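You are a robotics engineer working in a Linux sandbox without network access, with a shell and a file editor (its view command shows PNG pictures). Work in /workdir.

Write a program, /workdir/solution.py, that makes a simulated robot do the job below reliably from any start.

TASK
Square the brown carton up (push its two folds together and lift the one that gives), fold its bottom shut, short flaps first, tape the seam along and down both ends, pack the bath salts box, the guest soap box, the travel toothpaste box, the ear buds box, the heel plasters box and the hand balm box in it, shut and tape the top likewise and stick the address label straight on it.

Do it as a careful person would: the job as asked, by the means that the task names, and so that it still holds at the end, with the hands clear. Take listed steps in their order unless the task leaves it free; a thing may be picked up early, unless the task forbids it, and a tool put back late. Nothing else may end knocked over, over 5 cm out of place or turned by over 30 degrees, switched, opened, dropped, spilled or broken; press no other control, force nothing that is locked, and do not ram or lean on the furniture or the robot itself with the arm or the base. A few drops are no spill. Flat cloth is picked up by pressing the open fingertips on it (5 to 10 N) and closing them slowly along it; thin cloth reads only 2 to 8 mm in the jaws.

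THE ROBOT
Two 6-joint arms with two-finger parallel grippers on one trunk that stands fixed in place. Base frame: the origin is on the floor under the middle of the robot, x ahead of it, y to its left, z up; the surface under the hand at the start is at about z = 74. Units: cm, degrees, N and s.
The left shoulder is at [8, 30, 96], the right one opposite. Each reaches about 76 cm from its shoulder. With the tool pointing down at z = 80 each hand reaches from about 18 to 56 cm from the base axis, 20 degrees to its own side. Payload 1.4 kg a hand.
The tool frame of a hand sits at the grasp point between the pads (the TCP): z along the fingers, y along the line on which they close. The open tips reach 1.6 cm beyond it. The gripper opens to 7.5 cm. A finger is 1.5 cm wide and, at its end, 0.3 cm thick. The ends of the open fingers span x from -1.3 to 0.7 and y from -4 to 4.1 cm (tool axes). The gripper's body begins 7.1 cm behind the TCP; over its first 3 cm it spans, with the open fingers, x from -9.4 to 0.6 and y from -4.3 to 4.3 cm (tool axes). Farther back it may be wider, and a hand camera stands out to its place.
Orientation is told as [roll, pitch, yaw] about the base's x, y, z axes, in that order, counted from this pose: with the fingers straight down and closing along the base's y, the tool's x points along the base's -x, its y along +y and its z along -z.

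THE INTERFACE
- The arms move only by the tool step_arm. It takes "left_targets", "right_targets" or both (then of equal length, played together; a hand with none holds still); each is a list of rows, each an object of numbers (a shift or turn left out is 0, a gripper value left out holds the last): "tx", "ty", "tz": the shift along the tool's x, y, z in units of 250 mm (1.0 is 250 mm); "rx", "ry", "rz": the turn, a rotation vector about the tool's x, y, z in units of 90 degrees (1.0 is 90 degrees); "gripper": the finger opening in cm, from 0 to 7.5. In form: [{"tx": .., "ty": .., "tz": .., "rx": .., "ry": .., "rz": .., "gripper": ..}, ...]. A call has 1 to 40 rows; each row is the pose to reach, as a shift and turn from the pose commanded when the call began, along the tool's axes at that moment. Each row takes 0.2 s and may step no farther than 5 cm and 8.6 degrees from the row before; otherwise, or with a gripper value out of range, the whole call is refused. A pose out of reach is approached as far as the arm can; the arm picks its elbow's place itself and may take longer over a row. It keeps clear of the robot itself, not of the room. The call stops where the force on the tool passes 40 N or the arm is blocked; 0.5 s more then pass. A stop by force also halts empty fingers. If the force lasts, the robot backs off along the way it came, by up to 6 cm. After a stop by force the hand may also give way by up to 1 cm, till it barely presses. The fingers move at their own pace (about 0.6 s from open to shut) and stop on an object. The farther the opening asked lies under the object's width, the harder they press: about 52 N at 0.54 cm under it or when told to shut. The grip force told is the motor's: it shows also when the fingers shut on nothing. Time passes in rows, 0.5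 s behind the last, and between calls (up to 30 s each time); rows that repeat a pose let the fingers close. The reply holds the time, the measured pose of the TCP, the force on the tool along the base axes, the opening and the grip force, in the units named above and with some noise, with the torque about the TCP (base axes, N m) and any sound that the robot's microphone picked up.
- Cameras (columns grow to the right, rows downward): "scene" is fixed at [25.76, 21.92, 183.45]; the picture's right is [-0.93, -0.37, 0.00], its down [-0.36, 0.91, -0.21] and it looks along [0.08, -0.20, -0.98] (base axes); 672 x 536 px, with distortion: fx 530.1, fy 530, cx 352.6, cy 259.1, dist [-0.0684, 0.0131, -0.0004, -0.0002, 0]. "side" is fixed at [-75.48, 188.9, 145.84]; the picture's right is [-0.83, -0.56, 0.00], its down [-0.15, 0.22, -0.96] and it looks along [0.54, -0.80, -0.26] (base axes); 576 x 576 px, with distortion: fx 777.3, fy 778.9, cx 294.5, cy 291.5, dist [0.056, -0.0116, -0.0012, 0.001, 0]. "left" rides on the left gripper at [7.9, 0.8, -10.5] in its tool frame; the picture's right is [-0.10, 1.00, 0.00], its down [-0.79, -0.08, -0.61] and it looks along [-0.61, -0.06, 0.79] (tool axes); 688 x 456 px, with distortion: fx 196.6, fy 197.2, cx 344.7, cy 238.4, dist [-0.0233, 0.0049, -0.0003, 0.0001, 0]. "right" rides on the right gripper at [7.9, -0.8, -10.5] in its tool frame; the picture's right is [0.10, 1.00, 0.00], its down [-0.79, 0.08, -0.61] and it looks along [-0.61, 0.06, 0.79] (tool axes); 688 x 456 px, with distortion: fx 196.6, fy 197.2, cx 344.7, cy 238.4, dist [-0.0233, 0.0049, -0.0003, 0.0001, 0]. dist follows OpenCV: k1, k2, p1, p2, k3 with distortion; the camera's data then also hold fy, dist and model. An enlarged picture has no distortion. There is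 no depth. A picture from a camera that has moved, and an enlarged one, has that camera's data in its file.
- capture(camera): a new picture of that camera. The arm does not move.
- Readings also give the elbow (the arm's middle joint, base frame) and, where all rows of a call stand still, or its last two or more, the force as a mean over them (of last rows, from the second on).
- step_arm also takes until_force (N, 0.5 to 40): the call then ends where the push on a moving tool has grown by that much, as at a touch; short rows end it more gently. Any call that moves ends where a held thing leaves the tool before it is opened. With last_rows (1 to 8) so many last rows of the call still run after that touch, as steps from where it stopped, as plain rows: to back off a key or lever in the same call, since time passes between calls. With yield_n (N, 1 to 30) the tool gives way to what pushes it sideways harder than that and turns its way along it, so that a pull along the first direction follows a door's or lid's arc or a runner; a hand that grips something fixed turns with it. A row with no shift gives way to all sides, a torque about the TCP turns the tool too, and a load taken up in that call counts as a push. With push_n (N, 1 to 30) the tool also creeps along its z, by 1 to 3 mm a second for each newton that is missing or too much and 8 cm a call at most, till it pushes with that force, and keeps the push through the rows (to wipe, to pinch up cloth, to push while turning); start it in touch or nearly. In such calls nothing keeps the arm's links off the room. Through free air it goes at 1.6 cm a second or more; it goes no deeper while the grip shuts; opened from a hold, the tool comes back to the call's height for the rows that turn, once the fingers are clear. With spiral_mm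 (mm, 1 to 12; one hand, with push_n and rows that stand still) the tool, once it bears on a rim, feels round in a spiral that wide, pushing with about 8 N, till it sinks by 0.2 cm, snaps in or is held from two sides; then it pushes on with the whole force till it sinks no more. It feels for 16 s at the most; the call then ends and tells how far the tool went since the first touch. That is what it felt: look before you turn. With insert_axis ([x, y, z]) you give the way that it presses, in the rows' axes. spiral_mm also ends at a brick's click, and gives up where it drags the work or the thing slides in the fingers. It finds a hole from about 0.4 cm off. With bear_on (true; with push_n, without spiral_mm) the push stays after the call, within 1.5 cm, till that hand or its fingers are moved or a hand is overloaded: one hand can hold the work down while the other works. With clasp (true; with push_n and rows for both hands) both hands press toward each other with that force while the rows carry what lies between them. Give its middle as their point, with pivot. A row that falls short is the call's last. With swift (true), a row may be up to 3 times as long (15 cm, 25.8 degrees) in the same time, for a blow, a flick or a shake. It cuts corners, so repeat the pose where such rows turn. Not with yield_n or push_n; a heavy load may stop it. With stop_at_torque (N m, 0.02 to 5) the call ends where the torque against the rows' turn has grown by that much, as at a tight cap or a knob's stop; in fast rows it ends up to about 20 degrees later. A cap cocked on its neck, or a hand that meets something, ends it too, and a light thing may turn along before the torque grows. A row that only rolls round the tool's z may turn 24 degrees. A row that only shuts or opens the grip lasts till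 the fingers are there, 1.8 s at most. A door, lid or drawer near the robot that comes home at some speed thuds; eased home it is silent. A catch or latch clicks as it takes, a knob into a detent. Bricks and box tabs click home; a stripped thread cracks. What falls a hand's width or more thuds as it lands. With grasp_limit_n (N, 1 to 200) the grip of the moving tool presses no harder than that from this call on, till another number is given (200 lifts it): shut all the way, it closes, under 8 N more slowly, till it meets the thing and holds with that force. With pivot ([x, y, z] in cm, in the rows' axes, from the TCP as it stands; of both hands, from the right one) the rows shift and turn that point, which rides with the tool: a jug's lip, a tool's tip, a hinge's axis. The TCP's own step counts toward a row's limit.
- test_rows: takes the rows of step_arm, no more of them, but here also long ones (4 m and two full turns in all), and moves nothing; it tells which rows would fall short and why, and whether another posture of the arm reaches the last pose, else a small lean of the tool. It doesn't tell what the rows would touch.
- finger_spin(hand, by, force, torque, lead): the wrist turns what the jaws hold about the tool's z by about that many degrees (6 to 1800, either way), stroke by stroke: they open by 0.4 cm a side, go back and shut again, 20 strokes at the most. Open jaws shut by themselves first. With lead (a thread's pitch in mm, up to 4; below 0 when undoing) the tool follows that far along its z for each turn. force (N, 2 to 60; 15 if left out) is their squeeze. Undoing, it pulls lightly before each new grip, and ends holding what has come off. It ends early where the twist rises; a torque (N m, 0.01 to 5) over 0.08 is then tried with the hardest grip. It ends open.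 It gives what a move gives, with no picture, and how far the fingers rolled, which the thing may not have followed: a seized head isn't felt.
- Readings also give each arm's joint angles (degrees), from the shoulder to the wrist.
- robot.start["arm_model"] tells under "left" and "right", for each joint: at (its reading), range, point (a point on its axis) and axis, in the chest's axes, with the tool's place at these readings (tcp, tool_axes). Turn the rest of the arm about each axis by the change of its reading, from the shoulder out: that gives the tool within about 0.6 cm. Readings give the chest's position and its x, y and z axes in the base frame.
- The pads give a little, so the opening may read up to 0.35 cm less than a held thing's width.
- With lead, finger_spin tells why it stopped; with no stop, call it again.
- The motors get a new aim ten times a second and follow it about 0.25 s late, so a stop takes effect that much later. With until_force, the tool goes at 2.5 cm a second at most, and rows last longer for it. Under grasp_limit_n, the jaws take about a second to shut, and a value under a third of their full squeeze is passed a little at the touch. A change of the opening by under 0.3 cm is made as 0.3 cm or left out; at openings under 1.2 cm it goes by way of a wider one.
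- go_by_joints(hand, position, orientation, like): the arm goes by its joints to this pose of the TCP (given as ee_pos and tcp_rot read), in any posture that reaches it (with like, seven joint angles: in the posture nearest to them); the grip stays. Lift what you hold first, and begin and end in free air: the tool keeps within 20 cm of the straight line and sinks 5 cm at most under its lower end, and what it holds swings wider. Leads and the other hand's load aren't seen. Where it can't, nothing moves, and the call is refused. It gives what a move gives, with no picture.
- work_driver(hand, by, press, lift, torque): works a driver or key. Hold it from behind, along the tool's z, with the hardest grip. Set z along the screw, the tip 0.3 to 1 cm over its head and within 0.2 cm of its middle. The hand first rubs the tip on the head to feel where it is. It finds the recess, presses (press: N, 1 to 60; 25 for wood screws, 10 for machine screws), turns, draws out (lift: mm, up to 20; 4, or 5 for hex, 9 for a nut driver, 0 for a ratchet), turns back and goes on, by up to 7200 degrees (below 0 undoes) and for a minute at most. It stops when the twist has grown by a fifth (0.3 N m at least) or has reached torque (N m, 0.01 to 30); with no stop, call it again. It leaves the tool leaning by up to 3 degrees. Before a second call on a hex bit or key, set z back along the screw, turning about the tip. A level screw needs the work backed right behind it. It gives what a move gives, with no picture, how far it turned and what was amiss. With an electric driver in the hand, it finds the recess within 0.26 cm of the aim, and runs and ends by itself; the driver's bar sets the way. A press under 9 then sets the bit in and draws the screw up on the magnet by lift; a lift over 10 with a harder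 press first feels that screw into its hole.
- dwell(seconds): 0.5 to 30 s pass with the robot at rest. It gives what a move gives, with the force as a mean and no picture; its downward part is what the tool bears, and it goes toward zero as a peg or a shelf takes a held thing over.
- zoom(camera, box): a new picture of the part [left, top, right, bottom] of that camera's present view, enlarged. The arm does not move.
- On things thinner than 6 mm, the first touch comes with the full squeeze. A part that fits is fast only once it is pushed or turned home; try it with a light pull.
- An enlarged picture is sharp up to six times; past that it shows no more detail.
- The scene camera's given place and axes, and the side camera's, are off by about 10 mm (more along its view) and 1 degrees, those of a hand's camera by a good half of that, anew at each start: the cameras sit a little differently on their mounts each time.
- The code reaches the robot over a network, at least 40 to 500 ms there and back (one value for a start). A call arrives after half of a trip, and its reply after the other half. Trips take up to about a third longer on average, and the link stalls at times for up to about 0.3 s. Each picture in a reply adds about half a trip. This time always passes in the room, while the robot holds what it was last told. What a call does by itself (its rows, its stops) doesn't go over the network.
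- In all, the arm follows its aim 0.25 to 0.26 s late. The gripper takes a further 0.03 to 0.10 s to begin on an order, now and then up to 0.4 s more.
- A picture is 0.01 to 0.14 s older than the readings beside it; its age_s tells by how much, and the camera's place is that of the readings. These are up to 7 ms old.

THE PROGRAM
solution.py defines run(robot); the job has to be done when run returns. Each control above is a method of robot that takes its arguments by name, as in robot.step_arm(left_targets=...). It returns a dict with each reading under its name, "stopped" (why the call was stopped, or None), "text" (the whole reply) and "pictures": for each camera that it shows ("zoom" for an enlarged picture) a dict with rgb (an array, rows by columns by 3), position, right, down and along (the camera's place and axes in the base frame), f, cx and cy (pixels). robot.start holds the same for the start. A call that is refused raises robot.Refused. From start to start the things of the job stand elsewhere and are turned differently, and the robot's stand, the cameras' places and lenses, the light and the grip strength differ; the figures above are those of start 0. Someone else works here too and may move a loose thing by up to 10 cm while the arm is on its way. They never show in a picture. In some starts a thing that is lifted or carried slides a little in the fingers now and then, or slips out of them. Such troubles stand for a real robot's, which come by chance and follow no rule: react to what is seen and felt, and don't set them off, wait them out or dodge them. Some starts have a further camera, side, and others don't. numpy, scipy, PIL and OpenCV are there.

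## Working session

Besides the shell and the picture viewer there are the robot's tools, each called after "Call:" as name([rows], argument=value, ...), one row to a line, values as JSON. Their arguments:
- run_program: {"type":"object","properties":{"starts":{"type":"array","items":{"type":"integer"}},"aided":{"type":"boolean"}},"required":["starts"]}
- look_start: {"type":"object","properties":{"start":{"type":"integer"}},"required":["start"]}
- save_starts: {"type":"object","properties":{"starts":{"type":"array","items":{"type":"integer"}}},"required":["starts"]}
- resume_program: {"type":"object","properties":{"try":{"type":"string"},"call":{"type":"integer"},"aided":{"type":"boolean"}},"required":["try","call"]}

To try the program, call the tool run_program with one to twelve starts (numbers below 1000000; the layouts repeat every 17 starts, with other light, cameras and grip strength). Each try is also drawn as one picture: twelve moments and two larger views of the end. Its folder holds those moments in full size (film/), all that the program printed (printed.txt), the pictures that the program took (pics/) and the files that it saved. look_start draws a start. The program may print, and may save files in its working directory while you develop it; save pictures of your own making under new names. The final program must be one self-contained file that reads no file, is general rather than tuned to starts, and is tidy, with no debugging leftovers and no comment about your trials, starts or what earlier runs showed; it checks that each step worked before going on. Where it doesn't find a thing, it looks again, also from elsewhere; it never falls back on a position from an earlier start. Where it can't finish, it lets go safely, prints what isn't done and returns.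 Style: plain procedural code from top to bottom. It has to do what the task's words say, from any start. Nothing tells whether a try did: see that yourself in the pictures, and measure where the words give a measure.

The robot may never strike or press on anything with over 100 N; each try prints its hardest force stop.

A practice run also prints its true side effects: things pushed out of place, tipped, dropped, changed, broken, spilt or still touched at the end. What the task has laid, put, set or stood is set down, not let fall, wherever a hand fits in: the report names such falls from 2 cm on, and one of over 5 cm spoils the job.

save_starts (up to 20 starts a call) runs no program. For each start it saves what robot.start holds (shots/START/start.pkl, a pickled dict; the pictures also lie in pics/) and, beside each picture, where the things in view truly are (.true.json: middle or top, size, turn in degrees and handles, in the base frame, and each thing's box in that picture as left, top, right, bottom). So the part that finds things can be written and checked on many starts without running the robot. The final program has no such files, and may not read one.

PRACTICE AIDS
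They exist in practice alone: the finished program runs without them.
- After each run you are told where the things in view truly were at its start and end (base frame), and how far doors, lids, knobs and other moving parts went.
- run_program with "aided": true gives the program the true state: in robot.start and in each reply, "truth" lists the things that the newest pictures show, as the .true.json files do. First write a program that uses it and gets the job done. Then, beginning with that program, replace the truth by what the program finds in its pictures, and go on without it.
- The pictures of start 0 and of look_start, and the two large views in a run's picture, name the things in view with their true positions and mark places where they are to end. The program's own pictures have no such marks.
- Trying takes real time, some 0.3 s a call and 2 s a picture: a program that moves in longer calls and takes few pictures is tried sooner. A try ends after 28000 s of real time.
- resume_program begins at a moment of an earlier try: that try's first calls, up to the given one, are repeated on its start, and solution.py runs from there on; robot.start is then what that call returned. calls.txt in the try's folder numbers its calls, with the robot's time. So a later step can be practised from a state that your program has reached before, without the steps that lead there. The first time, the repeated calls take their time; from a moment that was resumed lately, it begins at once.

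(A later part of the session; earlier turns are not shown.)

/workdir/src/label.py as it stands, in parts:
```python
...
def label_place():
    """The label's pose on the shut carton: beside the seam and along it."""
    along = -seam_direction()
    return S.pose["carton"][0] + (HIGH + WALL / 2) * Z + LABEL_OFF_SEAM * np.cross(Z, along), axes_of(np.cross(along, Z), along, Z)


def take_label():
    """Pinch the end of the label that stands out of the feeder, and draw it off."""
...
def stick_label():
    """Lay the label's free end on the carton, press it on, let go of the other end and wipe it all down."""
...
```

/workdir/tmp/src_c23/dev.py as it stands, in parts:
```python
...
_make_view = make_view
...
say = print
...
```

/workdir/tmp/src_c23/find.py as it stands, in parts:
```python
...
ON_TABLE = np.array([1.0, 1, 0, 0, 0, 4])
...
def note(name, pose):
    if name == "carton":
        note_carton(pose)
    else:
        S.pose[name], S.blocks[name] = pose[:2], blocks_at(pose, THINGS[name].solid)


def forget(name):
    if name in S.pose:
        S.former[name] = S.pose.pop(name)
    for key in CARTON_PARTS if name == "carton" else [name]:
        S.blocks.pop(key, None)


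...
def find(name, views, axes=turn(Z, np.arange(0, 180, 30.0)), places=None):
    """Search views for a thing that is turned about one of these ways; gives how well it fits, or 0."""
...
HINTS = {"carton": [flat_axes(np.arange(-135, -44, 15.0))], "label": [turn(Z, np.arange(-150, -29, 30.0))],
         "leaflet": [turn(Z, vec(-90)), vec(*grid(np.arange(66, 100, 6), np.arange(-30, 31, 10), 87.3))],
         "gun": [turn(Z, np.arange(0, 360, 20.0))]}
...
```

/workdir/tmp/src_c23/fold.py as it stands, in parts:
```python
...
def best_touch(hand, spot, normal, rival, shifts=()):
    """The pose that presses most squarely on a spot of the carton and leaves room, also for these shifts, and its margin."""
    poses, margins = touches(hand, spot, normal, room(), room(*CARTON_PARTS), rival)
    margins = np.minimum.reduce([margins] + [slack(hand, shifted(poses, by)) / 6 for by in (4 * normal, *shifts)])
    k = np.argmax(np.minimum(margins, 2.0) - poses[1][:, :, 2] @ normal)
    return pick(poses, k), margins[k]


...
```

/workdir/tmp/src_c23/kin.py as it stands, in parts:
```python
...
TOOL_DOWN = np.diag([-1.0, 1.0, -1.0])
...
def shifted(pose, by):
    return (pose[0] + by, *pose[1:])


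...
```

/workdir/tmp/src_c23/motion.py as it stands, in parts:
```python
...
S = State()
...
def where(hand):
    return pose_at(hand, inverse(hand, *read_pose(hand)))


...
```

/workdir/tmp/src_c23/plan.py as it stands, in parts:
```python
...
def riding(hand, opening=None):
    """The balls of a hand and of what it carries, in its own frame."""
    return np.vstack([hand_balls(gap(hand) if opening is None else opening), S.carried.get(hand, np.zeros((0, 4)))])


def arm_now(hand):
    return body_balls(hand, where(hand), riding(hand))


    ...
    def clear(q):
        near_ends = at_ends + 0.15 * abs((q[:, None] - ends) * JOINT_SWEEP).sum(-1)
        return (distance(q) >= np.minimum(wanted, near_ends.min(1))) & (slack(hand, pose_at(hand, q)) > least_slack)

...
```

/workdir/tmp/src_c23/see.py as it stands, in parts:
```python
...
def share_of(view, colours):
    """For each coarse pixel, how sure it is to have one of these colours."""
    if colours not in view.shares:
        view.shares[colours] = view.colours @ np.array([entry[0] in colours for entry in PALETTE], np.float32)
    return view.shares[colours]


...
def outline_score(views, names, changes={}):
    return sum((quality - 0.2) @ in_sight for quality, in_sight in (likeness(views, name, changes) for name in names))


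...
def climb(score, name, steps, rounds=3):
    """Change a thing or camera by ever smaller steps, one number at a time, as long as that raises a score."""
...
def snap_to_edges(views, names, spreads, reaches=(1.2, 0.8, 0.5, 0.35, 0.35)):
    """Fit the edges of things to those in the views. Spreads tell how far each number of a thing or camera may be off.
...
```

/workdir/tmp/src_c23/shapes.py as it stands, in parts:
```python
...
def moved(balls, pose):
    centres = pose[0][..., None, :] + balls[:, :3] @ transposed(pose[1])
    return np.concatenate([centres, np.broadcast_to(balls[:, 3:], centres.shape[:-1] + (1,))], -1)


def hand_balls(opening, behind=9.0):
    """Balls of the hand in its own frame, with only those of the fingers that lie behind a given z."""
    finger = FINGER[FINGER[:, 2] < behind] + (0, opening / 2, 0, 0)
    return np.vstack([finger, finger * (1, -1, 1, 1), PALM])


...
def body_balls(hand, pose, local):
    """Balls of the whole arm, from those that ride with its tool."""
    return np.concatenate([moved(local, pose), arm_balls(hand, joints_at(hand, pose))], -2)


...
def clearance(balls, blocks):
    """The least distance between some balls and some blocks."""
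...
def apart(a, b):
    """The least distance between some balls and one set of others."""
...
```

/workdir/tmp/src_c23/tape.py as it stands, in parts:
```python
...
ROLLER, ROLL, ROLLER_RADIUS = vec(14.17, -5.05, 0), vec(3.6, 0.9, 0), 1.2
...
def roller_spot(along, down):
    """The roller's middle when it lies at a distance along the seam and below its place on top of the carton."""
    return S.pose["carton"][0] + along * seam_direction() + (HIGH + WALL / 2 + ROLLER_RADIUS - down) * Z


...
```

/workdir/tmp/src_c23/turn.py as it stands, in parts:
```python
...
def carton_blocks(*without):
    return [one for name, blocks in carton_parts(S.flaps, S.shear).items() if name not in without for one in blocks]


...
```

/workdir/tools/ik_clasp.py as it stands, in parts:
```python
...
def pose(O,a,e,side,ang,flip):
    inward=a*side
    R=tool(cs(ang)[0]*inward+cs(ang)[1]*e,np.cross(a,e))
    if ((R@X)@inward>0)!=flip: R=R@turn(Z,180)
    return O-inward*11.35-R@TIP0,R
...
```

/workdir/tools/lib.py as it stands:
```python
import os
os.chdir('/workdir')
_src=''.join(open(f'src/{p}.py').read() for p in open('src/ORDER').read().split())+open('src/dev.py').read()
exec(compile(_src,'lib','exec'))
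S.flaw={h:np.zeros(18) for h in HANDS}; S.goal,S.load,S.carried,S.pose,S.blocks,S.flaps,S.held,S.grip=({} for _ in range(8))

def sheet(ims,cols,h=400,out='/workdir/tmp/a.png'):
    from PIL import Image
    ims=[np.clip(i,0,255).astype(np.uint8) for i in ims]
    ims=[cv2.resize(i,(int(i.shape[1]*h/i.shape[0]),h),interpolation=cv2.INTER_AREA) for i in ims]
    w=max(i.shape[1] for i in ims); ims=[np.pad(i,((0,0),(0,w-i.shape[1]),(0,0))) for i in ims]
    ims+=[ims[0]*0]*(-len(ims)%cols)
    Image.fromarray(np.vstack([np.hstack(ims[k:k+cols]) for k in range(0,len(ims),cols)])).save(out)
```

```bash
cd /workdir; sed -n 100,122p src/turn.py; sed -n 1,80p src/fold.py; sed -n 1003,1014p runs/132_start138/calls.txt; ls runs/132_start138/film; diff <(sed -n '/^def press_down/,/^def lay_on_side/p' tmp/src_c22/turn.py) <(sed -n '/^def press_down/,/^def lay_on_side/p' src/turn.py); diff tmp/src_c22/label.py src/label.py; grep -h -A1 "^[0-9]* press .*(hd" runs/124_*/log.txt | tail -12 | cut -c1-150
```

```text
    leaving = [shifted(hands[-1], up * Z - 6.5 * toward(heading)) for up in (0.6, 7)]
    least = min(margin("right", pose, hand_balls(3.0), room(*CARTON_PARTS)[k == 0:]) for k, pose in enumerate(hands + leaving))
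    return min(least, carton_margin(poses)), grip, poses, leaving


def press_down(spots, beside, force):
    """Hold the carton down with the left fingertips, clear of the right hand at some poses, and of where the motors aim."""
    rival = np.vstack([body_balls("right", shifted(pose, up * Z), hand_balls(3.0)) + (0, 0, 0, 1)
                       for pose in beside for up in (0, force / 3.5)])
    press, least = first_good([best_touch("left", spot, Z, rival) for spot in spots], lambda plan: plan[1])
    dbg('press', least, desc('left', press))
    fingers(left=0)
    go("left", shifted(press, 3 * Z))
    move([press, with_tip(press, -force * Z)], step=0.8)
    return press


def ease_off(press):
    move([press, shifted(press, 4 * Z)], step=1.0)
    stand_by("left")


def lay_on_side(spots):


# ---------------------------------------------------------------- folding flaps

TIP_BALL = vec(-0.2, 0, 1.1)
FORK, SPREAD = 3.5, 6.5
BREAK_ANGLES = (0, 15, 30, 45, 60, 75, 90)
BREAK_REACH = (6.0, 6.0, 6.2, 6.3, 6.0, 5.6, 5.3)
INTO_PINCH, OVER_FLAP = -1.2 * Z, 3.0 * Z


def with_tip(pose, push, tip=TIP_BALL):
    """The same pose, pushing with the fingertips."""
    return placed(point_of(pose, tip), pose[1], tip, push)


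def facing(face):
    pair = SHORT_FACES if face in SHORT_FACES else LONG_FACES
    return pair[face == pair[0]]


def outward(face):
    return S.pose["carton"][1] @ wall_frame(face, S.shear)[1]


def seam_direction():
    """The way that the tape runs: along the carton, from the robot's right to its left."""
    along = S.pose["carton"][1][:, 0]
    return along * np.sign(along[1])


def faces_for_hands(pair):
    """The face of a pair that lies on each hand's side."""
    left = max(pair, key=lambda face: outward(face)[1])
    return {"left": left, "right": facing(left)}


def note_flaps(pair, end, angle):
    S.flaps.update({(face, end): angle for face in pair})
    note_carton(S.pose["carton"])


def flap_spot(face, end, angle, reach=None):
    """Where the middle of the fingertips lies when they touch a flap's outer face, and that face's normal."""
    pose = compose(S.pose["carton"], flap_frame(face, end, angle, S.shear))
    reach = np.interp(angle, BREAK_ANGLES, BREAK_REACH) if reach is None else reach
    return point_of(pose, vec(0, reach, 0.6 + WALL / 2)), pose[1][:, 2]


def folded_with(face, end):
    """A flap and those that it comes to lie on."""
    return [(face, end)] + [(short, end) for short in SHORT_FACES if face in LONG_FACES]


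def flap_blocks(face, end, angle):
    return blocks_at(S.pose["carton"], [flap_block(face, end, angle, S.shear)])


def touches(hand, spot, normal, touched, blocks, rival, R=ORIENTATIONS, opening=0.0):
    """All poses with the fingertips at a spot on some blocks' face, and their margins."""
    R = R[R[:, :, 2] @ normal < -0.25]
    poses = spot - R @ TIP_BALL, R
    return poses, np.minimum(margin(hand, poses, hand_balls(opening, 1.0), blocks, rival),
                             3 * clearance(moved(hand_balls(opening, -1.0), poses), touched))


def best_touch(hand, spot, normal, rival, shifts=()):
    """The pose that presses most squarely on a spot of the carton and leaves room, also for these shifts, and its margin."""
    poses, margins = touches(hand, spot, normal, room(), room(*CARTON_PARTS), rival)
    margins = np.minimum.reduce([margins] + [slack(hand, shifted(poses, by)) / 6 for by in (4 * normal, *shifts)])
    k = np.argmax(np.minimum(margins, 2.0) - poses[1][:, :, 2] @ normal)
    return pick(poses, k), margins[k]


def ghost(spot, out):
    """Balls about where a hand will be that reaches for a spot from outside and above."""
    return np.array([(*(spot + d * unit(out + 1.5 * Z)), d / 3) for d in (1, 4, 8, 12)])


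def push_flap(hand, face, end, path, tip, holding):
1003 2330.1 s step_arm
1004 2334.9 s step_arm
1005 2339.1 s step_arm
1006 2347.7 s step_arm
1007 2353.1 s step_arm
1008 2357.0 s step_arm
1009 2366.7 s step_arm
1010 2370.9 s step_arm
1011 2375.6 s step_arm
1012 2375.7 s zoom
1013 2375.9 s zoom
1014 2376.1 s zoom
00_0s.png
01_96s.png
02_218s.png
03_310s.png
04_453s.png
05_646s.png
06_900s.png
07_1243s.png
08_1582s.png
09_1856s.png
10_2168s.png
11_2421s.png
62a63
>     dbg(fl('pressed'))
64a66
>     dbg(fl('wiped'))
946 TRACK true [49.2 -8.5 79.2] hd -28 up [0. 0. 1.] th 88 bb=90 bt=90 lt=90 rt=90 | prior (-0.0,0.3,-0.0) hd 0.1 sh 0  | seen (0.1,0.3,-0.0) hd 0.2 s
--
457 press 0.9 (hd -87 lean 72 q [11. 62. 24.])
468 carried th=87.4 bb=90 bt=-3 ft=2 lb=90 lt=24 [48.2, -7.6, 74.5] -44.0 3
--
468 press 2.1 (hd -16 lean 48 q [ 21. -18. -62.])
473 out th=87.4 bb=90 bt=-1 lt=12 rb=90 [48.4, -7.4, 74.2] -45.0 0
--
977 press 2.1 (hd 0 lean 12 q [59.  5. 96.])
982 first_good 2 2.0
982 press 2.0 (hd -37 lean 72 q [-54. -19.  47.])
994 TRACK true [47.6 -6.9 79.2] hd -31 up [0. 0. 1.] th 88 bb=90 bt=90 lt=90 rt=90 | prior (1.4,-1.5,-0.0) hd 4.8 sh 0  | seen (0.1,-0.0,-0.0) hd 0.3 
```

```bash
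cd /workdir; export OMP_NUM_THREADS=1; ls tools; cat > tools/dry.py <<'EOF'
exec(open('/workdir/tools/lib.py').read())
TRAIL=[]
def play(rows, grip=None, **options):
    for row in rows:
        for h,p in row.items():
            S.sent[h]=p; S.now[h+'_ee_pos']=p[0]; S.now[h+'_tcp_rot']=Rotation.from_matrix(p[1]@TOOL_DOWN).as_euler('xyz',degrees=True)
            TRAIL.append((h,where(h)))
    for h,o in (grip or {}).items(): S.now[h+'_finger_gap']=o
    S.sounds=[]
def load(run,ck):
    S.__dict__.update(pickle.load(open(f'runs/{run}/ck_{ck}.pkl','rb'))[1]); S.quiet=1; S.robot=SimpleNamespace(n=0,truth={}); S.unsure=set()
EOF
cat > /tmp/t.py <<'EOF'
exec(open('/workdir/tools/dry.py').read())
relocate=stayed=lambda n:None
shoot=lambda *a:[]
quality_of=lambda *a:0
_ease=ease_off
def ease_off(p):
    TRAIL.clear(); _ease(p)
    say([ (round(float(clearance(body_balls(h,q,riding(h)),carton_blocks())),1)) for h,q in TRAIL][:50])
    say([ (round(float(apart(body_balls(h,q,riding(h)),arm_now('right'))),1)) for h,q in TRAIL][:50])
    say([ tuple(q[0].round().astype(int)) for h,q in TRAIL][:50:3])
for run in ('132_start138','132_start106','132_start208','132_start150'):
    load(run,19); take_label(); stick_label()
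EOF
python3 /tmp/t.py
```

```text
common.py
dry.py
fit0.py
fr.py
hand.py
hand_view.py
ik_clasp.py
ik_fold.py
ik_tape.py
ik_tape2.py
ik_tip.py
kin_check.py
kin_check2.py
last.sh
layouts.py
lib.py
mont.py
overview.py
p.sh
pics.py
reach.py
ss.py
sub.py
surv.py
sv.py
tr.py
unused.py
[99.0, 99.0, 99.0, 99.0, 99.0, 99.0, 99.0, 99.0, 99.0, 99.0, 99.0, 99.0, 99.0, 99.0, 99.0, 99.0, 99.0, 99.0, 99.0, 99.0, 99.0, 99.0, 99.0, 99.0, 99.0, 99.0, 99.0, 99.0, 99.0, 99.0, 99.0, 99.0, 99.0, 99.0, 99.0, 99.0, 99.0, 99.0, 99.0, 99.0, 99.0, 99.0, 99.0, 99.0, 99.0, 99.0, 99.0, 99.0, 99.0, 99.0]
[9.8, 9.7, 9.7, 9.8, 9.8, 9.8, 9.9, 9.6, 9.1, 8.8, 8.4, 8.1, 7.8, 7.5, 7.0, 6.2, 6.5, 6.2, 5.9, 5.6, 5.5, 5.0, 4.5, 4.1, 3.9, 3.6, 3.5, 3.4, 3.6, 3.7, 3.6, 3.7, 4.0, 4.5, 5.3, 6.2, 5.1, 4.7, 4.2, 4.1, 4.4, 4.9, 4.9, 5.3, 5.9, 6.8, 7.7, 8.7, 9.8, 11.1]
[(34, -4, 77), (36, -6, 80), (37, -6, 82), (38, -7, 85), (38, -7, 87), (38, -7, 90), (37, -5, 89), (36, -4, 89), (34, -2, 89), (31, -1, 89), (30, 4, 90), (29, 10, 92), (27, 14, 93), (27, 15, 93), (28, 17, 93), (28, 18, 93), (29, 19, 94)]
[99.0, 99.0, 99.0, 99.0, 99.0, 99.0, 99.0, 99.0, 99.0, 99.0, 99.0, 99.0, 99.0, 99.0, 99.0, 99.0, 99.0, 99.0, 99.0, 99.0, 99.0, 99.0, 99.0, 99.0, 99.0, 99.0, 99.0, 99.0, 99.0, 99.0, 99.0, 99.0, 99.0, 99.0, 99.0, 99.0, 99.0, 99.0, 99.0, 99.0, 99.0, 99.0, 99.0, 99.0, 99.0, 99.0, 99.0]
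[12.0, 11.5, 11.0, 10.4, 9.9, 9.4, 8.9, 8.4, 7.9, 7.4, 6.9, 6.4, 5.9, 5.4, 4.8, 4.0, 3.9, 3.6, 3.3, 3.0, 2.8, 2.8, 3.2, 4.0, 5.0, 6.2, 7.5, 8.9, 10.4, 11.9, 13.5, 15.0, 16.6, 18.2, 19.8, 21.4, 23.0, 24.5, 25.6, 26.6, 27.6, 28.6, 29.5, 30.4, 31.2, 32.0, 32.7]
[(35, 6, 75), (37, 4, 77), (39, 3, 79), (40, 2, 82), (41, 1, 84), (42, 0, 86), (42, 1, 89), (43, 2, 90), (44, 7, 90), (45, 12, 90), (45, 17, 90), (44, 22, 91), (43, 26, 92), (41, 29, 94), (39, 33, 96), (37, 35, 99)]
[99.0, 99.0, 99.0, 99.0, 99.0, 99.0, 99.0, 99.0, 99.0, 99.0, 99.0, 99.0, 99.0, 99.0, 99.0, 99.0, 99.0, 99.0, 99.0, 99.0, 99.0, 99.0, 99.0, 99.0, 99.0, 99.0, 99.0, 99.0, 99.0, 99.0, 99.0, 99.0, 99.0, 99.0, 99.0, 99.0, 99.0, 99.0, 99.0, 99.0, 99.0, 99.0, 99.0, 99.0, 99.0, 99.0, 99.0]
[12.0, 11.4, 11.0, 10.4, 9.9, 9.4, 8.9, 8.4, 7.9, 7.4, 6.9, 6.4, 5.9, 5.4, 4.8, 4.0, 3.9, 3.6, 3.3, 3.0, 2.8, 2.8, 3.1, 3.6, 4.3, 5.3, 6.3, 7.7, 9.1, 10.6, 12.2, 13.8, 15.4, 17.1, 18.7, 20.4, 22.1, 23.7, 24.8, 25.9, 27.0, 28.0, 29.0, 30.1, 31.0, 31.9, 32.7]
[(35, 6, 75), (37, 4, 77), (39, 3, 79), (40, 2, 82), (41, 1, 84), (42, 0, 86), (42, 1, 89), (43, 2, 90), (43, 7, 89), (44, 11, 89), (44, 16, 89), (44, 21, 90), (43, 25, 92), (41, 29, 94), (39, 32, 96), (37, 35, 99)]
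[99.0, 99.0, 99.0, 99.0, 99.0, 99.0, 99.0, 99.0, 99.0, 99.0, 99.0, 99.0, 99.0, 99.0, 99.0, 99.0, 99.0, 99.0, 99.0, 99.0, 99.0, 99.0, 99.0, 99.0, 99.0, 99.0, 99.0, 99.0, 99.0, 99.0, 99.0, 99.0, 99.0, 99.0, 99.0, 99.0, 99.0, 99.0, 99.0, 99.0, 99.0, 99.0, 99.0, 99.0, 99.0, 99.0, 99.0, 99.0, 99.0, 99.0]
[9.6, 9.5, 9.5, 9.6, 9.6, 9.6, 9.5, 9.3, 9.1, 8.9, 8.6, 8.3, 7.8, 7.3, 6.5, 5.7, 6.7, 7.4, 8.1, 8.7, 9.3, 9.1, 8.5, 8.0, 7.6, 7.3, 7.1, 6.9, 6.5, 6.3, 6.2, 6.1, 6.2, 6.4, 6.7, 7.1, 6.9, 6.6, 6.4, 6.4, 6.4, 6.6, 5.6, 5.0, 4.5, 4.2, 3.9, 3.9, 3.9, 4.1]
[(34, -4, 77), (35, -6, 80), (36, -6, 82), (37, -7, 85), (38, -7, 87), (38, -7, 90), (36, -4, 88), (36, -2, 86), (37, 2, 86), (38, 6, 85), (39, 10, 85), (40, 13, 85), (40, 17, 85), (40, 20, 85), (40, 23, 84), (40, 25, 83), (40, 27, 81)]
```

```bash
cd /workdir; export OMP_NUM_THREADS=1; sed -i 's/carton_blocks())/[b for k in CARTON_PARTS for b in S.blocks[k]])/; s/\[:50\])/[14:70])/; s/\[:50:3\]/[14:70:3]/' /tmp/t.py; python3 /tmp/t.py; sed -n 895,903p runs/132_start106/calls.txt; grep -c . runs/132_start106/printed.txt; awk '/checkpoint 19/,0' runs/132_start150/log.txt | cut -c1-150 | head
```

```text
[3.6, 4.6, 3.7, 3.5, 3.3, 3.3, 3.4, 3.6, 3.9, 4.4, 5.0, 5.7, 6.6, 7.5, 8.6, 9.8, 11.2, 12.6, 14.0, 15.5, 17.1, 18.7, 18.5, 18.6, 18.8, 19.0, 19.1, 19.4, 19.6, 99.0, 99.0, 99.0, 99.0, 99.0, 99.0, 99.0, 99.0, 99.0, 99.0, 99.0, 99.0, 99.0, 99.0, 99.0, 99.0, 99.0, 99.0, 99.0, 99.0, 99.0, 99.0, 99.0, 99.0, 99.0, 99.0]
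[7.0, 6.2, 6.5, 6.2, 5.9, 5.6, 5.5, 5.0, 4.5, 4.1, 3.9, 3.6, 3.5, 3.4, 3.6, 3.7, 3.6, 3.7, 4.0, 4.5, 5.3, 6.2, 5.1, 4.7, 4.2, 4.1, 4.4, 4.9, 4.9, 5.3, 5.9, 6.8, 7.7, 8.7, 9.8, 11.1, 12.2, 13.1, 13.7, 13.9, 14.1, 14.3, 14.5, 14.9, 15.4, 15.9, 16.6, 17.4, 18.3, 19.3, 20.3, 21.4, 22.6, 23.9, 25.2]
[(38, -7, 89), (38, -6, 89), (36, -4, 89), (35, -3, 89), (32, -1, 89), (30, 2, 90), (29, 8, 92), (27, 13, 93), (27, 15, 93), (28, 16, 93), (28, 18, 93), (29, 19, 94), (29, 20, 94), (31, 22, 95), (32, 23, 96), (33, 26, 97), (35, 29, 98), (36, 32, 99), (37, 36, 99)]
[-0.0, 0.9, 1.3, 2.2, 3.0, 3.8, 4.6, 4.3, 4.1, 4.3, 5.0, 6.0, 7.2, 8.6, 10.0, 99.0, 99.0, 99.0, 99.0, 99.0, 99.0, 99.0, 99.0, 99.0, 99.0, 99.0, 99.0, 99.0, 99.0, 99.0, 99.0, 99.0, 99.0]
[4.8, 4.0, 3.9, 3.6, 3.3, 3.0, 2.8, 2.8, 3.2, 4.0, 5.0, 6.2, 7.5, 8.9, 10.4, 11.9, 13.5, 15.0, 16.6, 18.2, 19.8, 21.4, 23.0, 24.5, 25.6, 26.6, 27.6, 28.6, 29.5, 30.4, 31.2, 32.0, 32.7]
[(42, 1, 86), (42, 1, 88), (42, 1, 90), (44, 6, 90), (45, 11, 90), (45, 16, 90), (45, 20, 91), (43, 25, 92), (42, 28, 93), (40, 32, 95), (38, 34, 98)]
[-0.0, 0.9, 1.4, 2.2, 3.0, 3.8, 4.6, 4.1, 3.7, 3.6, 3.8, 4.4, 5.3, 6.8, 8.3, 99.0, 99.0, 99.0, 99.0, 99.0, 99.0, 99.0, 99.0, 99.0, 99.0, 99.0, 99.0, 99.0, 99.0, 99.0, 99.0, 99.0, 99.0]
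[4.8, 4.0, 3.9, 3.6, 3.3, 3.0, 2.8, 2.8, 3.1, 3.6, 4.3, 5.3, 6.3, 7.7, 9.1, 10.6, 12.2, 13.8, 15.4, 17.1, 18.7, 20.4, 22.1, 23.7, 24.8, 25.9, 27.0, 28.0, 29.0, 30.1, 31.0, 31.9, 32.7]
[(42, 1, 86), (42, 1, 88), (42, 1, 90), (43, 5, 89), (43, 10, 89), (44, 14, 89), (44, 19, 90), (43, 23, 91), (42, 27, 93), (40, 31, 95), (38, 34, 98)]
[3.6, 4.6, 3.4, 2.9, 2.6, 2.4, 2.5, 2.3, 2.2, 2.2, 2.3, 2.4, 2.6, 2.8, 3.1, 3.6, 3.6, 3.7, 3.9, 4.3, 4.9, 5.2, 5.7, 6.3, 7.0, 7.8, 8.7, 9.7, 9.0, 8.9, 9.0, 9.2, 9.3, 9.5, 9.8, 10.2, 99.0, 99.0, 99.0, 99.0, 99.0, 99.0, 99.0, 99.0, 99.0, 99.0, 99.0, 99.0, 99.0, 99.0, 99.0, 99.0, 99.0, 99.0, 99.0, 99.0]
[6.5, 5.7, 6.7, 7.4, 8.1, 8.7, 9.3, 9.1, 8.5, 8.0, 7.6, 7.3, 7.1, 6.9, 6.5, 6.3, 6.2, 6.1, 6.2, 6.4, 6.7, 7.1, 6.9, 6.6, 6.4, 6.4, 6.4, 6.6, 5.6, 5.0, 4.5, 4.2, 3.9, 3.9, 3.9, 4.1, 4.5, 5.0, 5.5, 6.2, 7.0, 7.8, 8.6, 9.5, 10.3, 11.2, 12.1, 12.9, 13.8, 14.7, 15.6, 16.5, 17.4, 18.3, 19.3, 20.2]
[(38, -7, 89), (36, -5, 88), (35, -3, 86), (37, 1, 86), (38, 5, 85), (39, 9, 85), (40, 12, 85), (40, 16, 85), (40, 19, 85), (40, 22, 84), (40, 24, 83), (40, 27, 82), (39, 29, 80), (39, 30, 80), (37, 31, 79), (36, 32, 79), (35, 32, 79), (34, 32, 80), (33, 31, 81)]
895 2316.8 s step_arm
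896 2325.6 s step_arm
897 2330.9 s step_arm
898 2336.0 s step_arm
899 2342.2 s step_arm
900 2346.6 s step_arm
901 2346.9 s zoom
902 2347.3 s zoom
903 2347.7 s zoom
1
DONE tape the top cpu 5 == checkpoint 19 at call 926 t=2105.6
928 SEEN label -0.0,-0.0,0 moved 0.1
928 label 2.2 0.0 78.0 90.0
933 SEEN label 0.0,-0.1,0 moved 0.1
943 press 2.1 (hd 0 lean 24 q [36. 11. 88.])
948 pressed th=88.1 bt=90 fb=90 ft=90 lt=90 rb=90 rt=90 [52.3, -0.9, 79.2] -27.0 90
948 first_good 3 1.2
948 press 1.2 (hd 0 lean 60 q [  8. -53.  28.])
953 wiped th=88.1 bt=90 ft=90 lb=90 lt=90 rt=90 [52.3, -0.9, 79.2] -27.0 90
960 TRACK true [49.  -7.8 79.2] hd -27 up [ 0. -0.  1.] th 88 bb=90 bt=90 ft=90 lt=90 rt=90 | prior (0.0,-0.1,-0.0) hd 0.1 sh 0  | seen (0.1,-0.2,-0.0
```

```bash
cd /workdir; python3 -c "
from PIL import Image
ims=[Image.open(f'runs/132_start{s}/s_9999.png') for s in (106,208,138,214)]
W=sum(i.width for i in ims[:2]); o=Image.new('RGB',(W+20,960))
for k,i in enumerate(ims): o.paste(i,((k%2)*610,(k//2)*480))
o.save('tmp/a.png')"
```

```text
(no output)
```

View /workdir/tmp/a.png

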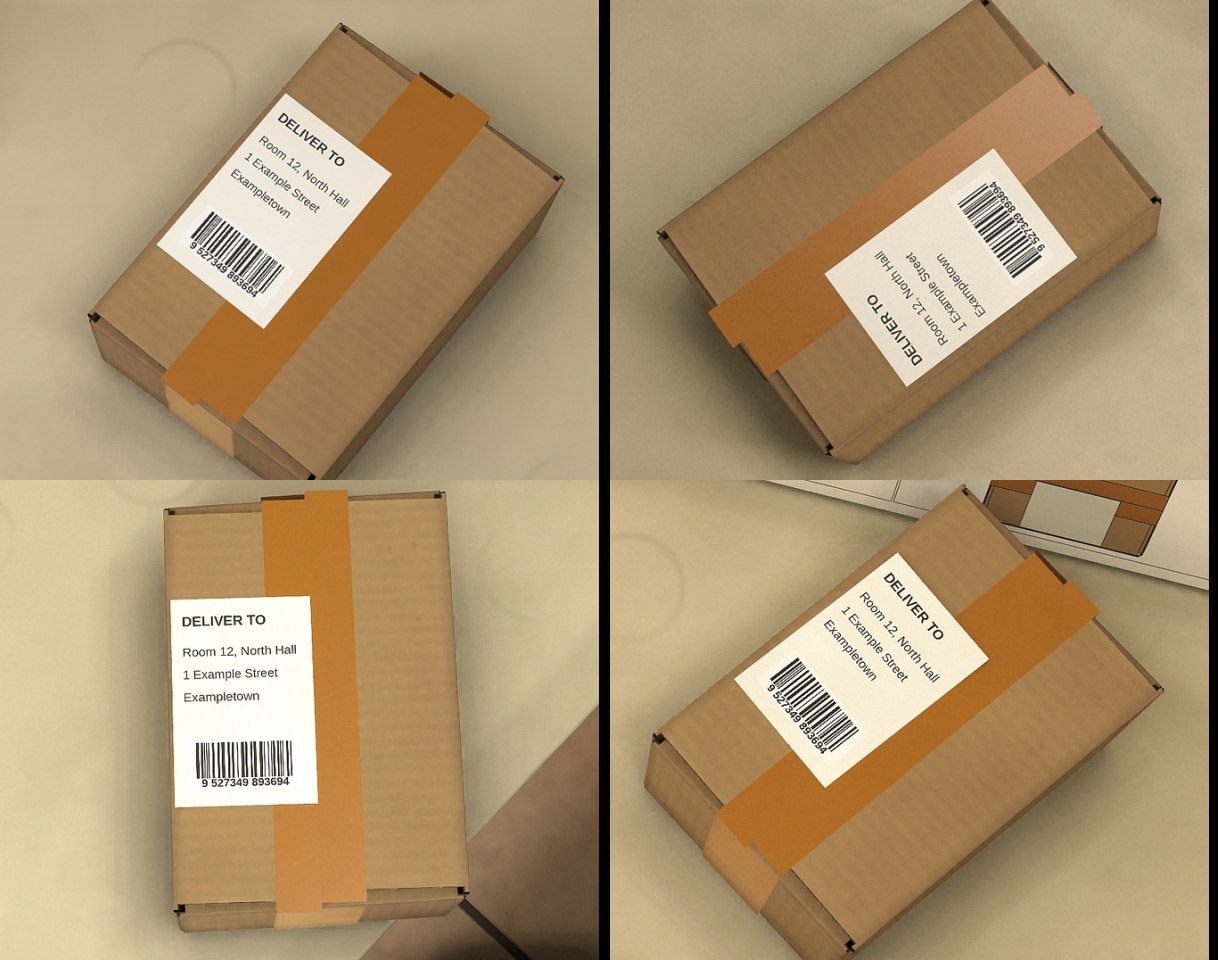

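```bash
cd /workdir; export OMP_NUM_THREADS=1; cat > /tmp/t.py <<'EOF'
exec(open('/workdir/tools/dry.py').read())
relocate=stayed=lambda n:None
shoot=lambda *a:[]
quality_of=lambda *a:0
class Done(Exception): pass
def press_down(spots,beside,force):
  for force in (20,12):
    rival = np.vstack([body_balls("right", shifted(pose, up * Z), hand_balls(3.0)) + (0, 0, 0, 1) for pose in beside for up in (0, force / 3.5)])
    t=label_place(); out=[]
    for along in (9.5,8.5,7.5):
        for side in (0,3,5.5,-4):
            spot=roller_spot(along, ROLLER_RADIUS - 0.5) + side * t[1][:, 0]
            p,m=best_touch('left',spot,Z,rival)
            low=moved(hand_balls(0,-1.0),p); low=(low[:,2]-low[:,3]).min()-t[0][2]
            out.append(f"{along},{side}: {m:.1f} l{np.degrees(np.arccos(-p[1][2,2])):.0f} low{low:.1f}")
    say(force,' | '.join(out))
  raise Done
for run in ('132_start138','132_start106','132_start135','132_start139','132_start214'):
    load(run,19); take_label()
    try: stick_label()
    except Done: pass
EOF
python3 /tmp/t.py; for f in runs/132_*/log.txt; do awk '/checkpoint 19/,0' $f | grep " press \|TRACK" | cut -c1-60 | tr '\n' ' '; echo; done
```

```text
20 9.5,0: 0.1 l60 low-0.7 | 9.5,3: 0.8 l60 low0.7 | 9.5,5.5: 2.1 l60 low0.7 | 9.5,-4: -0.1 l72 low-3.2 | 8.5,0: -0.3 l72 low-2.0 | 8.5,3: 0.5 l72 low-1.0 | 8.5,5.5: 1.7 l60 low0.6 | 8.5,-4: -0.6 l72 low-4.0 | 7.5,0: -1.2 l72 low-2.0 | 7.5,3: 0.1 l72 low-1.0 | 7.5,5.5: 1.4 l60 low-0.7 | 7.5,-4: -1.2 l72 low-1.0
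12 9.5,0: 0.1 l60 low-0.7 | 9.5,3: 0.8 l60 low0.7 | 9.5,5.5: 2.1 l60 low0.7 | 9.5,-4: -0.1 l72 low-3.2 | 8.5,0: -0.3 l72 low-2.0 | 8.5,3: 0.5 l72 low-1.0 | 8.5,5.5: 1.7 l60 low0.6 | 8.5,-4: -0.6 l72 low-4.0 | 7.5,0: -1.2 l72 low-2.0 | 7.5,3: 0.1 l72 low-1.0 | 7.5,5.5: 1.4 l60 low-0.7 | 7.5,-4: -1.2 l72 low-1.0
20 9.5,0: 0.2 l72 low-1.4 | 9.5,3: -0.5 l60 low-4.2 | 9.5,5.5: -1.0 l60 low-0.8 | 9.5,-4: 1.0 l60 low-0.2 | 8.5,0: 0.1 l72 low-1.4 | 8.5,3: -0.8 l72 low-2.6 | 8.5,5.5: -0.6 l72 low-4.2 | 8.5,-4: 0.4 l72 low-1.0 | 7.5,0: -0.4 l72 low-1.4 | 7.5,3: -0.8 l72 low-2.6 | 7.5,5.5: -0.3 l72 low-1.4 | 7.5,-4: -0.4 l72 low-2.0
12 9.5,0: 0.2 l72 low-1.4 | 9.5,3: -0.2 l72 low-1.0 | 9.5,5.5: -0.6 l60 low-2.1 | 9.5,-4: 1.0 l60 low-0.2 | 8.5,0: 0.1 l72 low-1.4 | 8.5,3: -0.0 l72 low-1.0 | 8.5,5.5: -0.3 l72 low-2.6 | 8.5,-4: 0.4 l72 low-1.0 | 7.5,0: -0.4 l72 low-1.4 | 7.5,3: -0.4 l72 low-1.0 | 7.5,5.5: -0.1 l72 low-2.9 | 7.5,-4: -0.4 l72 low-2.0
20 9.5,0: 0.7 l60 low0.6 | 9.5,3: 1.5 l60 low0.7 | 9.5,5.5: 1.8 l48 low-0.8 | 9.5,-4: 0.9 l72 low-2.3 | 8.5,0: -0.3 l60 low0.6 | 8.5,3: 1.0 l60 low0.7 | 8.5,5.5: 2.1 l60 low-0.0 | 8.5,-4: -0.1 l60 low-0.4 | 7.5,0: -1.1 l60 low0.6 | 7.5,3: 0.5 l60 low0.7 | 7.5,5.5: 1.7 l60 low0.7 | 7.5,-4: -1.0 l60 low-0.4
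12 9.5,0: 0.7 l60 low0.6 | 9.5,3: 1.5 l60 low0.7 | 9.5,5.5: 1.8 l48 low-0.8 | 9.5,-4: 0.9 l72 low-2.3 | 8.5,0: -0.3 l60 low0.6 | 8.5,3: 1.0 l60 low0.7 | 8.5,5.5: 2.1 l60 low-0.0 | 8.5,-4: -0.1 l60 low-0.4 | 7.5,0: -1.1 l60 low0.6 | 7.5,3: 0.5 l60 low0.7 | 7.5,5.5: 1.7 l60 low0.7 | 7.5,-4: -1.0 l60 low-0.4
20 9.5,0: 0.6 l60 low0.6 | 9.5,3: 1.5 l60 low0.6 | 9.5,5.5: 2.3 l60 low0.1 | 9.5,-4: 0.9 l72 low-2.3 | 8.5,0: -0.3 l60 low0.7 | 8.5,3: 0.8 l60 low0.6 | 8.5,5.5: 1.7 l60 low0.7 | 8.5,-4: -0.2 l60 low-0.4 | 7.5,0: -1.1 l60 low0.7 | 7.5,3: 0.5 l72 low-0.9 | 7.5,5.5: 1.0 l60 low0.7 | 7.5,-4: -1.0 l60 low-0.4
12 9.5,0: 0.6 l60 low0.6 | 9.5,3: 1.5 l60 low0.6 | 9.5,5.5: 2.3 l60 low0.1 | 9.5,-4: 0.9 l72 low-2.3 | 8.5,0: -0.3 l60 low0.7 | 8.5,3: 0.8 l60 low0.6 | 8.5,5.5: 2.1 l60 low0.6 | 8.5,-4: -0.2 l60 low-0.4 | 7.5,0: -1.1 l60 low0.7 | 7.5,3: 0.5 l72 low-0.9 | 7.5,5.5: 1.6 l60 low0.6 | 7.5,-4: -1.0 l60 low-0.4
20 9.5,0: 0.9 l60 low0.6 | 9.5,3: 1.6 l60 low0.6 | 9.5,5.5: 2.0 l60 low0.2 | 9.5,-4: 0.6 l60 low-0.8 | 8.5,0: -0.0 l60 low0.6 | 8.5,3: 0.8 l60 low0.6 | 8.5,5.5: 1.9 l60 low0.7 | 8.5,-4: 0.2 l72 low-1.0 | 7.5,0: -0.9 l60 low0.6 | 7.5,3: 0.5 l72 low-3.0 | 7.5,5.5: 1.2 l60 low0.7 | 7.5,-4: -0.8 l60 low-0.4
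12 9.5,0: 0.9 l60 low0.6 | 9.5,3: 1.6 l60 low0.6 | 9.5,5.5: 2.0 l60 low0.2 | 9.5,-4: 0.6 l60 low-0.8 | 8.5,0: -0.0 l60 low0.6 | 8.5,3: 0.8 l60 low0.6 | 8.5,5.5: 1.9 l60 low0.7 | 8.5,-4: 0.2 l72 low-1.0 | 7.5,0: -0.9 l60 low0.6 | 7.5,3: 0.5 l72 low-1.2 | 7.5,5.5: 1.2 l60 low0.7 | 7.5,-4: -0.8 l60 low-0.4
887 press 2.7 (hd 28 lean 24 q [48. -3. 39.]) 892 press 1.0 (hd -55 lean 60 q [-40.  25. -86.]) 912 TRACK true [48.8  1.6 79.2] hd -40 up [0. 0. 1.] th 88 b 
875 press 2.1 (hd 0 lean 12 q [57.  5. 84.]) 880 press 1.9 (hd -42 lean 60 q [-29. -11.  43.]) 892 TRACK true [49.  -8.1 79.2] hd -28 up [ 0. -0.  1.] th 8 
874 press 2.2 (hd 0 lean 12 q [51.  2. 95.]) 879 press 2.1 (hd -14 lean 60 q [ -5. -44.  39.]) 892 TRACK true [ 47.4 -13.1  79.2] hd -32 up [0. 0. 1.] th 8 

997 press 2.2 (hd 0 lean 24 q [36.  9. 86.]) 1002 press 1.2 (hd 0 lean 60 q [  8. -52.  25.]) 1023 TRACK true [38.3 -5.8 79.2] hd -44 up [-0.  0.  1.] th  
913 press 3.0 (hd 0 lean 12 q [57.  4. 91.]) 918 press 1.9 (hd -28 lean 60 q [-28. -30.  52.]) 931 TRACK true [48.4 -8.9 79.2] hd -30 up [ 0. -0.  1.] th 8 
1004 press 2.1 (hd 0 lean 24 q [40.  9. 83.]) 1009 press 1.2 (hd 0 lean 60 q [ 10. -54.  26.]) 1021 TRACK true [49.1 -8.2 79.2] hd -27 up [-0. -0.  1.] th  
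943 press 2.1 (hd 0 lean 24 q [36. 11. 88.]) 948 press 1.2 (hd 0 lean 60 q [  8. -53.  28.]) 960 TRACK true [49.  -7.8 79.2] hd -27 up [ 0. -0.  1.] th 8 

926 press 2.6 (hd 28 lean 24 q [49. -3. 39.]) 931 press 1.0 (hd -55 lean 60 q [-39.  25. -87.]) 942 TRACK true [49.3 -0.3 79.2] hd -23 up [0. 0. 1.] th 88 b 
1005 press 2.4 (hd 28 lean 24 q [39. -3. 67.]) 1010 press 1.5 (hd 0 lean 60 q [  7. -51.  39.]) 1022 TRACK true [48.7 -7.9 79.2] hd -28 up [-0.  0.  1.] th  
924 press 2.0 (hd 0 lean 12 q [61.  5. 87.]) 929 press 2.0 (hd -28 lean 60 q [-31. -33.  40.]) 941 TRACK true [47.6 -7.6 79.2] hd -28 up [ 0. -0.  1.] th 8 950 TRACK true [47.6 -7.6 79.2] hd -28 up [ 0. -0.  1.] th 8 954 TRACK true [47.6 -7.6 79.2] hd -28 up [ 0. -0.  1.] th 8 963 TRACK true [47.6 -7.6 79.2] hd -28 up [ 0. -0.  1.] th 8 967 TRACK true [47.6 -7.6 79.2] hd -28 up [ 0. -0.  1.] th 8 976 TRACK true [47.6 -7.6 79.2] hd -28 up [ 0. -0.  1.] th 8 980 TRACK true [47.6 -7.6 79.2] hd -28 up [ 0. -0.  1.] th 8 
```

```bash
cd /workdir; export OMP_NUM_THREADS=1; sed -n '/^def share_of/,/^def climb/p' src/see.py | head -120; sed -n '/^def snap_to_edges/,$p' src/see.py; sed -n '/^def shoot/,/^def [a-z]*_/p' src/see.py | head -30
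```

```text
def share_of(view, colours):
    """For each coarse pixel, how sure it is to have one of these colours."""
    if colours not in view.shares:
        view.shares[colours] = view.colours @ np.array([entry[0] in colours for entry in PALETTE], np.float32)
    return view.shares[colours]


# ---------------------------------------------------------------- fitting things to pictures
# A thing is a list of parts, each a block or the cylinder within one. A change of a thing holds a shift and a turn
# in the room's axes, and for the carton also changes of its shear and of its eight flaps; a camera's adds to its flaw.

FLAPS = tuple((face, end) for end in ENDS for face in SHORT_FACES + LONG_FACES)


@functools.lru_cache(64)
def carton_shape(shear, angles):
    return [one for blocks in carton_parts(dict(zip(FLAPS, angles)), shear).values() for one in blocks]


def changed(name, change):
    """A thing's pose after a change, and the carton's shear and flaps."""
    change = np.r_[change, np.zeros(15)][:15]
    pose = S.pose[name][0] + change[:3], from_rotvec(np.radians(change[3:6])) @ S.pose[name][1]
    folds = S.shear + change[6], tuple(S.flaps.get(flap, 0.0) + more for flap, more in zip(FLAPS, change[7:]))
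    return (on_table(pose, carton_shape(*folds)) if name == "carton" else pose, *folds)


def parts_of(name, changes={}):
    """Places, axes and half sizes of a thing's parts."""
    pose, *folds = changed(name, changes.get(name, 0.0))
    places, axes, halves = map(np.array, zip(*(carton_shape(*folds) if name == "carton" else THINGS[name].parts)))
    return (*compose(pose, (places, axes)), halves)


@functools.cache
def wireframe(name):
    """The corners of a thing's parts, and points along their edges with the edge's way and its two faces' normals."""
    corners, samples = [], []
    for k, (_, _, half) in enumerate(THINGS[name].parts):
        sides = 24 if k in THINGS[name].round else 4
        normals = toward(np.arange(sides) * 360 / sides)
        ring = toward((np.arange(sides) + 0.5) * 360 / sides) / cos_sin(180 / sides)[0] * half
        corners += [(k, *(corner + z * Z)) for corner in ring for z in (-half[2], half[2])]
        edges = [(ring[i - 1] + up * half, ring[i] + up * half, normals[i], up) for i in range(sides) for up in (Z, -Z)]
        edges += [(ring[i - 1] - Z * half, ring[i - 1] + Z * half, normals[i - 1], normals[i]) for i in range(sides)]
        for a, b, first, second in edges:
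            count = round(norm(b - a) / 1.0)
            samples += [(k, *(a + (b - a) * (i + 1) / (count + 1)), *unit(b - a), *first, *second) for i in range(count)]
    corners, samples = np.array(corners), np.array(samples)
    return (corners[:, 0].astype(int), corners[:, 1:]), (samples[:, 0].astype(int), *samples[:, 1:].reshape(-1, 4, 3).swapaxes(0, 1))


def corners_of(name, changes={}):
    part, points = wireframe(name)[0]
    return point_of(pick(parts_of(name, changes), part), points)


def silhouette(view, name, corners, changes={}):
    """A coarse mask of a thing, its area with what lies outside the view, and its pixels to a cm."""
    (pixels, depth), part = project(view.coarse, view_pose(view, changes), corners), wireframe(name)[0][0]
    mask, pixels = np.zeros(view.free.shape, np.uint8), (pixels * 8).astype(np.int32)
    for k in range(part[-1] + 1) if depth.max() > 3 else ():
        cv2.fillConvexPoly(mask, cv2.convexHull(pixels[part == k]), 1, shift=3)
    return mask, cv2.contourArea(cv2.convexHull(pixels)) / 64, view.coarse[0, 0] / depth.mean()


def likeness(views, name, changes={}):
    """For each view, how well a thing's colours fill its outline and end there, and how much of the outline is in sight."""
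    corners, results = corners_of(name, changes), []
    for view in views:
        mask, whole, scale = silhouette(view, name, corners, changes)
        width = 2 * max(1, round(min(1.5 * scale, 8))) + 1
        share = share_of(view, THINGS[name].colours)
        inside, ring = share[(mask > 0) & view.free], share[(cv2.dilate(mask, np.ones((width, width), np.uint8)) > mask) & view.free]
        in_sight = min(1.0, len(inside) / (whole + 1)) * min(1.0, whole / 150)
        results.append((inside.mean() - ring.mean(), in_sight) if len(inside) and len(ring) else (0, 0))
    return np.array(results).T


def outline_score(views, names, changes={}):
    return sum((quality - 0.2) @ in_sight for quality, in_sight in (likeness(views, name, changes) for name in names))


def accept(changes):
    for name, change in changes.items():
        if name in S.flaw:
            S.flaw[name] = S.flaw[name] + change
            continue
        pose, shear, angles = changed(name, change)
        if name == "carton":
            S.shear, S.flaps = shear, dict(zip(FLAPS, angles))
        note(name, pose)


def climb(score, name, steps, rounds=3):
def snap_to_edges(views, names, spreads, reaches=(1.2, 0.8, 0.5, 0.35, 0.35)):
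    """Fit the edges of things to those in the views. Spreads tell how far each number of a thing or camera may be off.

    Gives for each thing and camera the share of the edges in sight that were found in their places."""
    changes = {name: np.zeros(len(spread)) for name, spread in spreads.items()}
    unknowns = [(name, k) for name, spread in spreads.items() for k in np.nonzero(spread)[0]]
    others = {name: others_than(name) for name in names}

    def misses(changes):
        points = {name: edge_points(name, changes) for name in names}
        poses = [view_pose(view, changes) for view in views]
        return np.concatenate([((project(views[i].lens, poses[i], points[name][k])[0] - found) * normal).sum(1) / scale
                               for (i, name), (k, found, normal, scale, _) in matches.items()])

    for reach in reaches:
        matches = {(i, name): edge_matches(view, name, changes, reach, others[name]) for i, view in enumerate(views) for name in names}
        errors = np.concatenate([np.hypot(EDGE_ERROR, PIXEL_ERROR / match[3]) for match in matches.values()])
        miss = misses(changes)
        nudged = [{**changes, name: changes[name] + 0.01 * (np.arange(len(changes[name])) == k)} for name, k in unknowns]
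        slopes = np.array([misses(one) - miss for one in nudged]).T / 0.01
        firmness = np.array([spreads[name][k] ** -2.0 for name, k in unknowns])
        pull = firmness * [changes[name][k] + (S.flaw[name][k] if name in S.flaw else 0) for name, k in unknowns]
        step = np.zeros(len(unknowns))
        for _ in range(4):
            weights = 1 / (errors ** 2 * (1 + ((miss + slopes @ step) / np.maximum(reach / 4, errors / 2.5)) ** 2))
            step = -np.linalg.solve(slopes.T * weights @ slopes + np.diag(firmness), slopes.T * weights @ miss + pull)
        for (name, k), more in zip(unknowns, step):
            changes[name][k] += more
    fine = np.split(abs(misses(changes)) < 1.2 * errors, np.cumsum([len(match[0]) for match in matches.values()]))
    counts = {key: np.array([0, 10]) for key in (*names, *S.flaw)}
    for ((i, name), match), some in zip(matches.items(), fine):
        for key in (name, views[i].camera):
            counts[key] += some.sum(), match[-1]
    accept(changes)
    return {key: good / in_sight for key, (good, in_sight) in counts.items()}
def shoot(camera, around=None):
    """A list with the camera's view, enlarged round some points if these are given; empty if they lie outside it."""
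    if around is None:
        return [make_view(camera, S.robot.capture(camera=camera)["pictures"][camera])]
    q = None if camera == "scene" else inverse(camera, *read_pose(camera))
    pixels, depth = project(lens_of(S.wide[camera]), camera_pose(camera, q), around)
    size = np.array(S.wide[camera]["rgb"].shape[1::-1])
    middle, half = (pixels.min(0) + pixels.max(0)) / 2, np.maximum(np.ptp(pixels, axis=0) / 2, size / 12)
    low, high = np.clip([middle - half, middle + half], 0, size).astype(int)
    if (high - low).min() < 30 or depth.max() < 5:
        return []
    return [make_view(camera, S.robot.zoom(camera=camera, box=[*map(int, low), *map(int, high)])["pictures"]["zoom"])]


def sample(image, pixels):
    return cv2.remap(image, pixels.astype(np.float32), None, cv2.INTER_LINEAR, borderMode=cv2.BORDER_REPLICATE)


def share_of(view, colours):
```

```bash
cd /workdir; export OMP_NUM_THREADS=1; cat >> tools/dry.py <<'EOF'
def recs(path):
    d=pickle.load(open(path,'rb')); S.__dict__.update(d['prior']); S.quiet=1; S.robot=SimpleNamespace(truth={}); S.__dict__.setdefault('wide',{}); out=[]
    for r in d['rec']:
        S.now=r['now']; out.append(_make_view(r['camera'],dict(r['pic'],rgb=cv2.imdecode(r['pic']['rgb'],1))))
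    return out,d
EOF
cat > /tmp/t.py <<'EOF'
exec(open('/workdir/tools/dry.py').read())
load('132_start205',13)
V,d=recs('runs/132_start205/rec_0653_relocate.pkl'); say([v.camera for v in V])
P=S.pose['label']; del S.pose['bath salts box']; S.blocks.pop('bath salts box')
for views in (V[:3],V[3:],V[3:4]):
    note('label',P); say('prior',quality_of(views,'label'),snap_to_edges(views,['label'],{'label':ON_TABLE})['label'],S.pose['label'][0])
    climb(lambda c: outline_score(views,['label'],c),'label',ON_TABLE); say('climb',quality_of(views,'label'),S.pose['label'][0],snap_to_edges(views,['label'],{'label':ON_TABLE})['label'],S.pose['label'][0])
    forget('label'); S.former.pop('label'); say('find',find('label',views,*HINTS['label']),S.pose.get('label',[0])[0])
sheet([V[0].rgb,share_of(V[0],'white')[...,None]*[255,255,255],V[3].rgb,share_of(V[3],'white')[...,None]*[255,255,255]],4,330)
EOF
python3 /tmp/t.py
```

```text
['scene', 'left', 'scene', 'left', 'right']
prior 0.3905021279626705 0.5983606557377049 [61.08 38.09 81.5 ]
climb 0.8905332249905855 [61.58 40.59 81.5 ] 0.9193548387096774 [61.58 40.65 81.5 ]
find 2.7298752301324427 [61.58 40.65 81.5 ]
prior 0.38278105713072275 0.5208333333333334 [61.07 38.33 81.5 ]
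climb 0.8430055777231852 [61.07 40.33 81.5 ] 0.7916666666666666 [61.49 40.62 81.5 ]Traceback (most recent call last):
  File "/tmp/t.py", line 8, in <module>
    forget('label'); S.former.pop('label'); say('find',find('label',views,*HINTS['label']),S.pose.get('label',[0])[0])
                                                       ~~~~^^^^^^^^^^^^^^^^^^^^^^^^^^^^^^^
  File "lib", line 1174, in find
  File "lib", line 1160, in rough_poses
  File "lib", line 1147, in patches
  File "lib", line 1147, in <genexpr>
TypeError: 'int' object is not subscriptable
```

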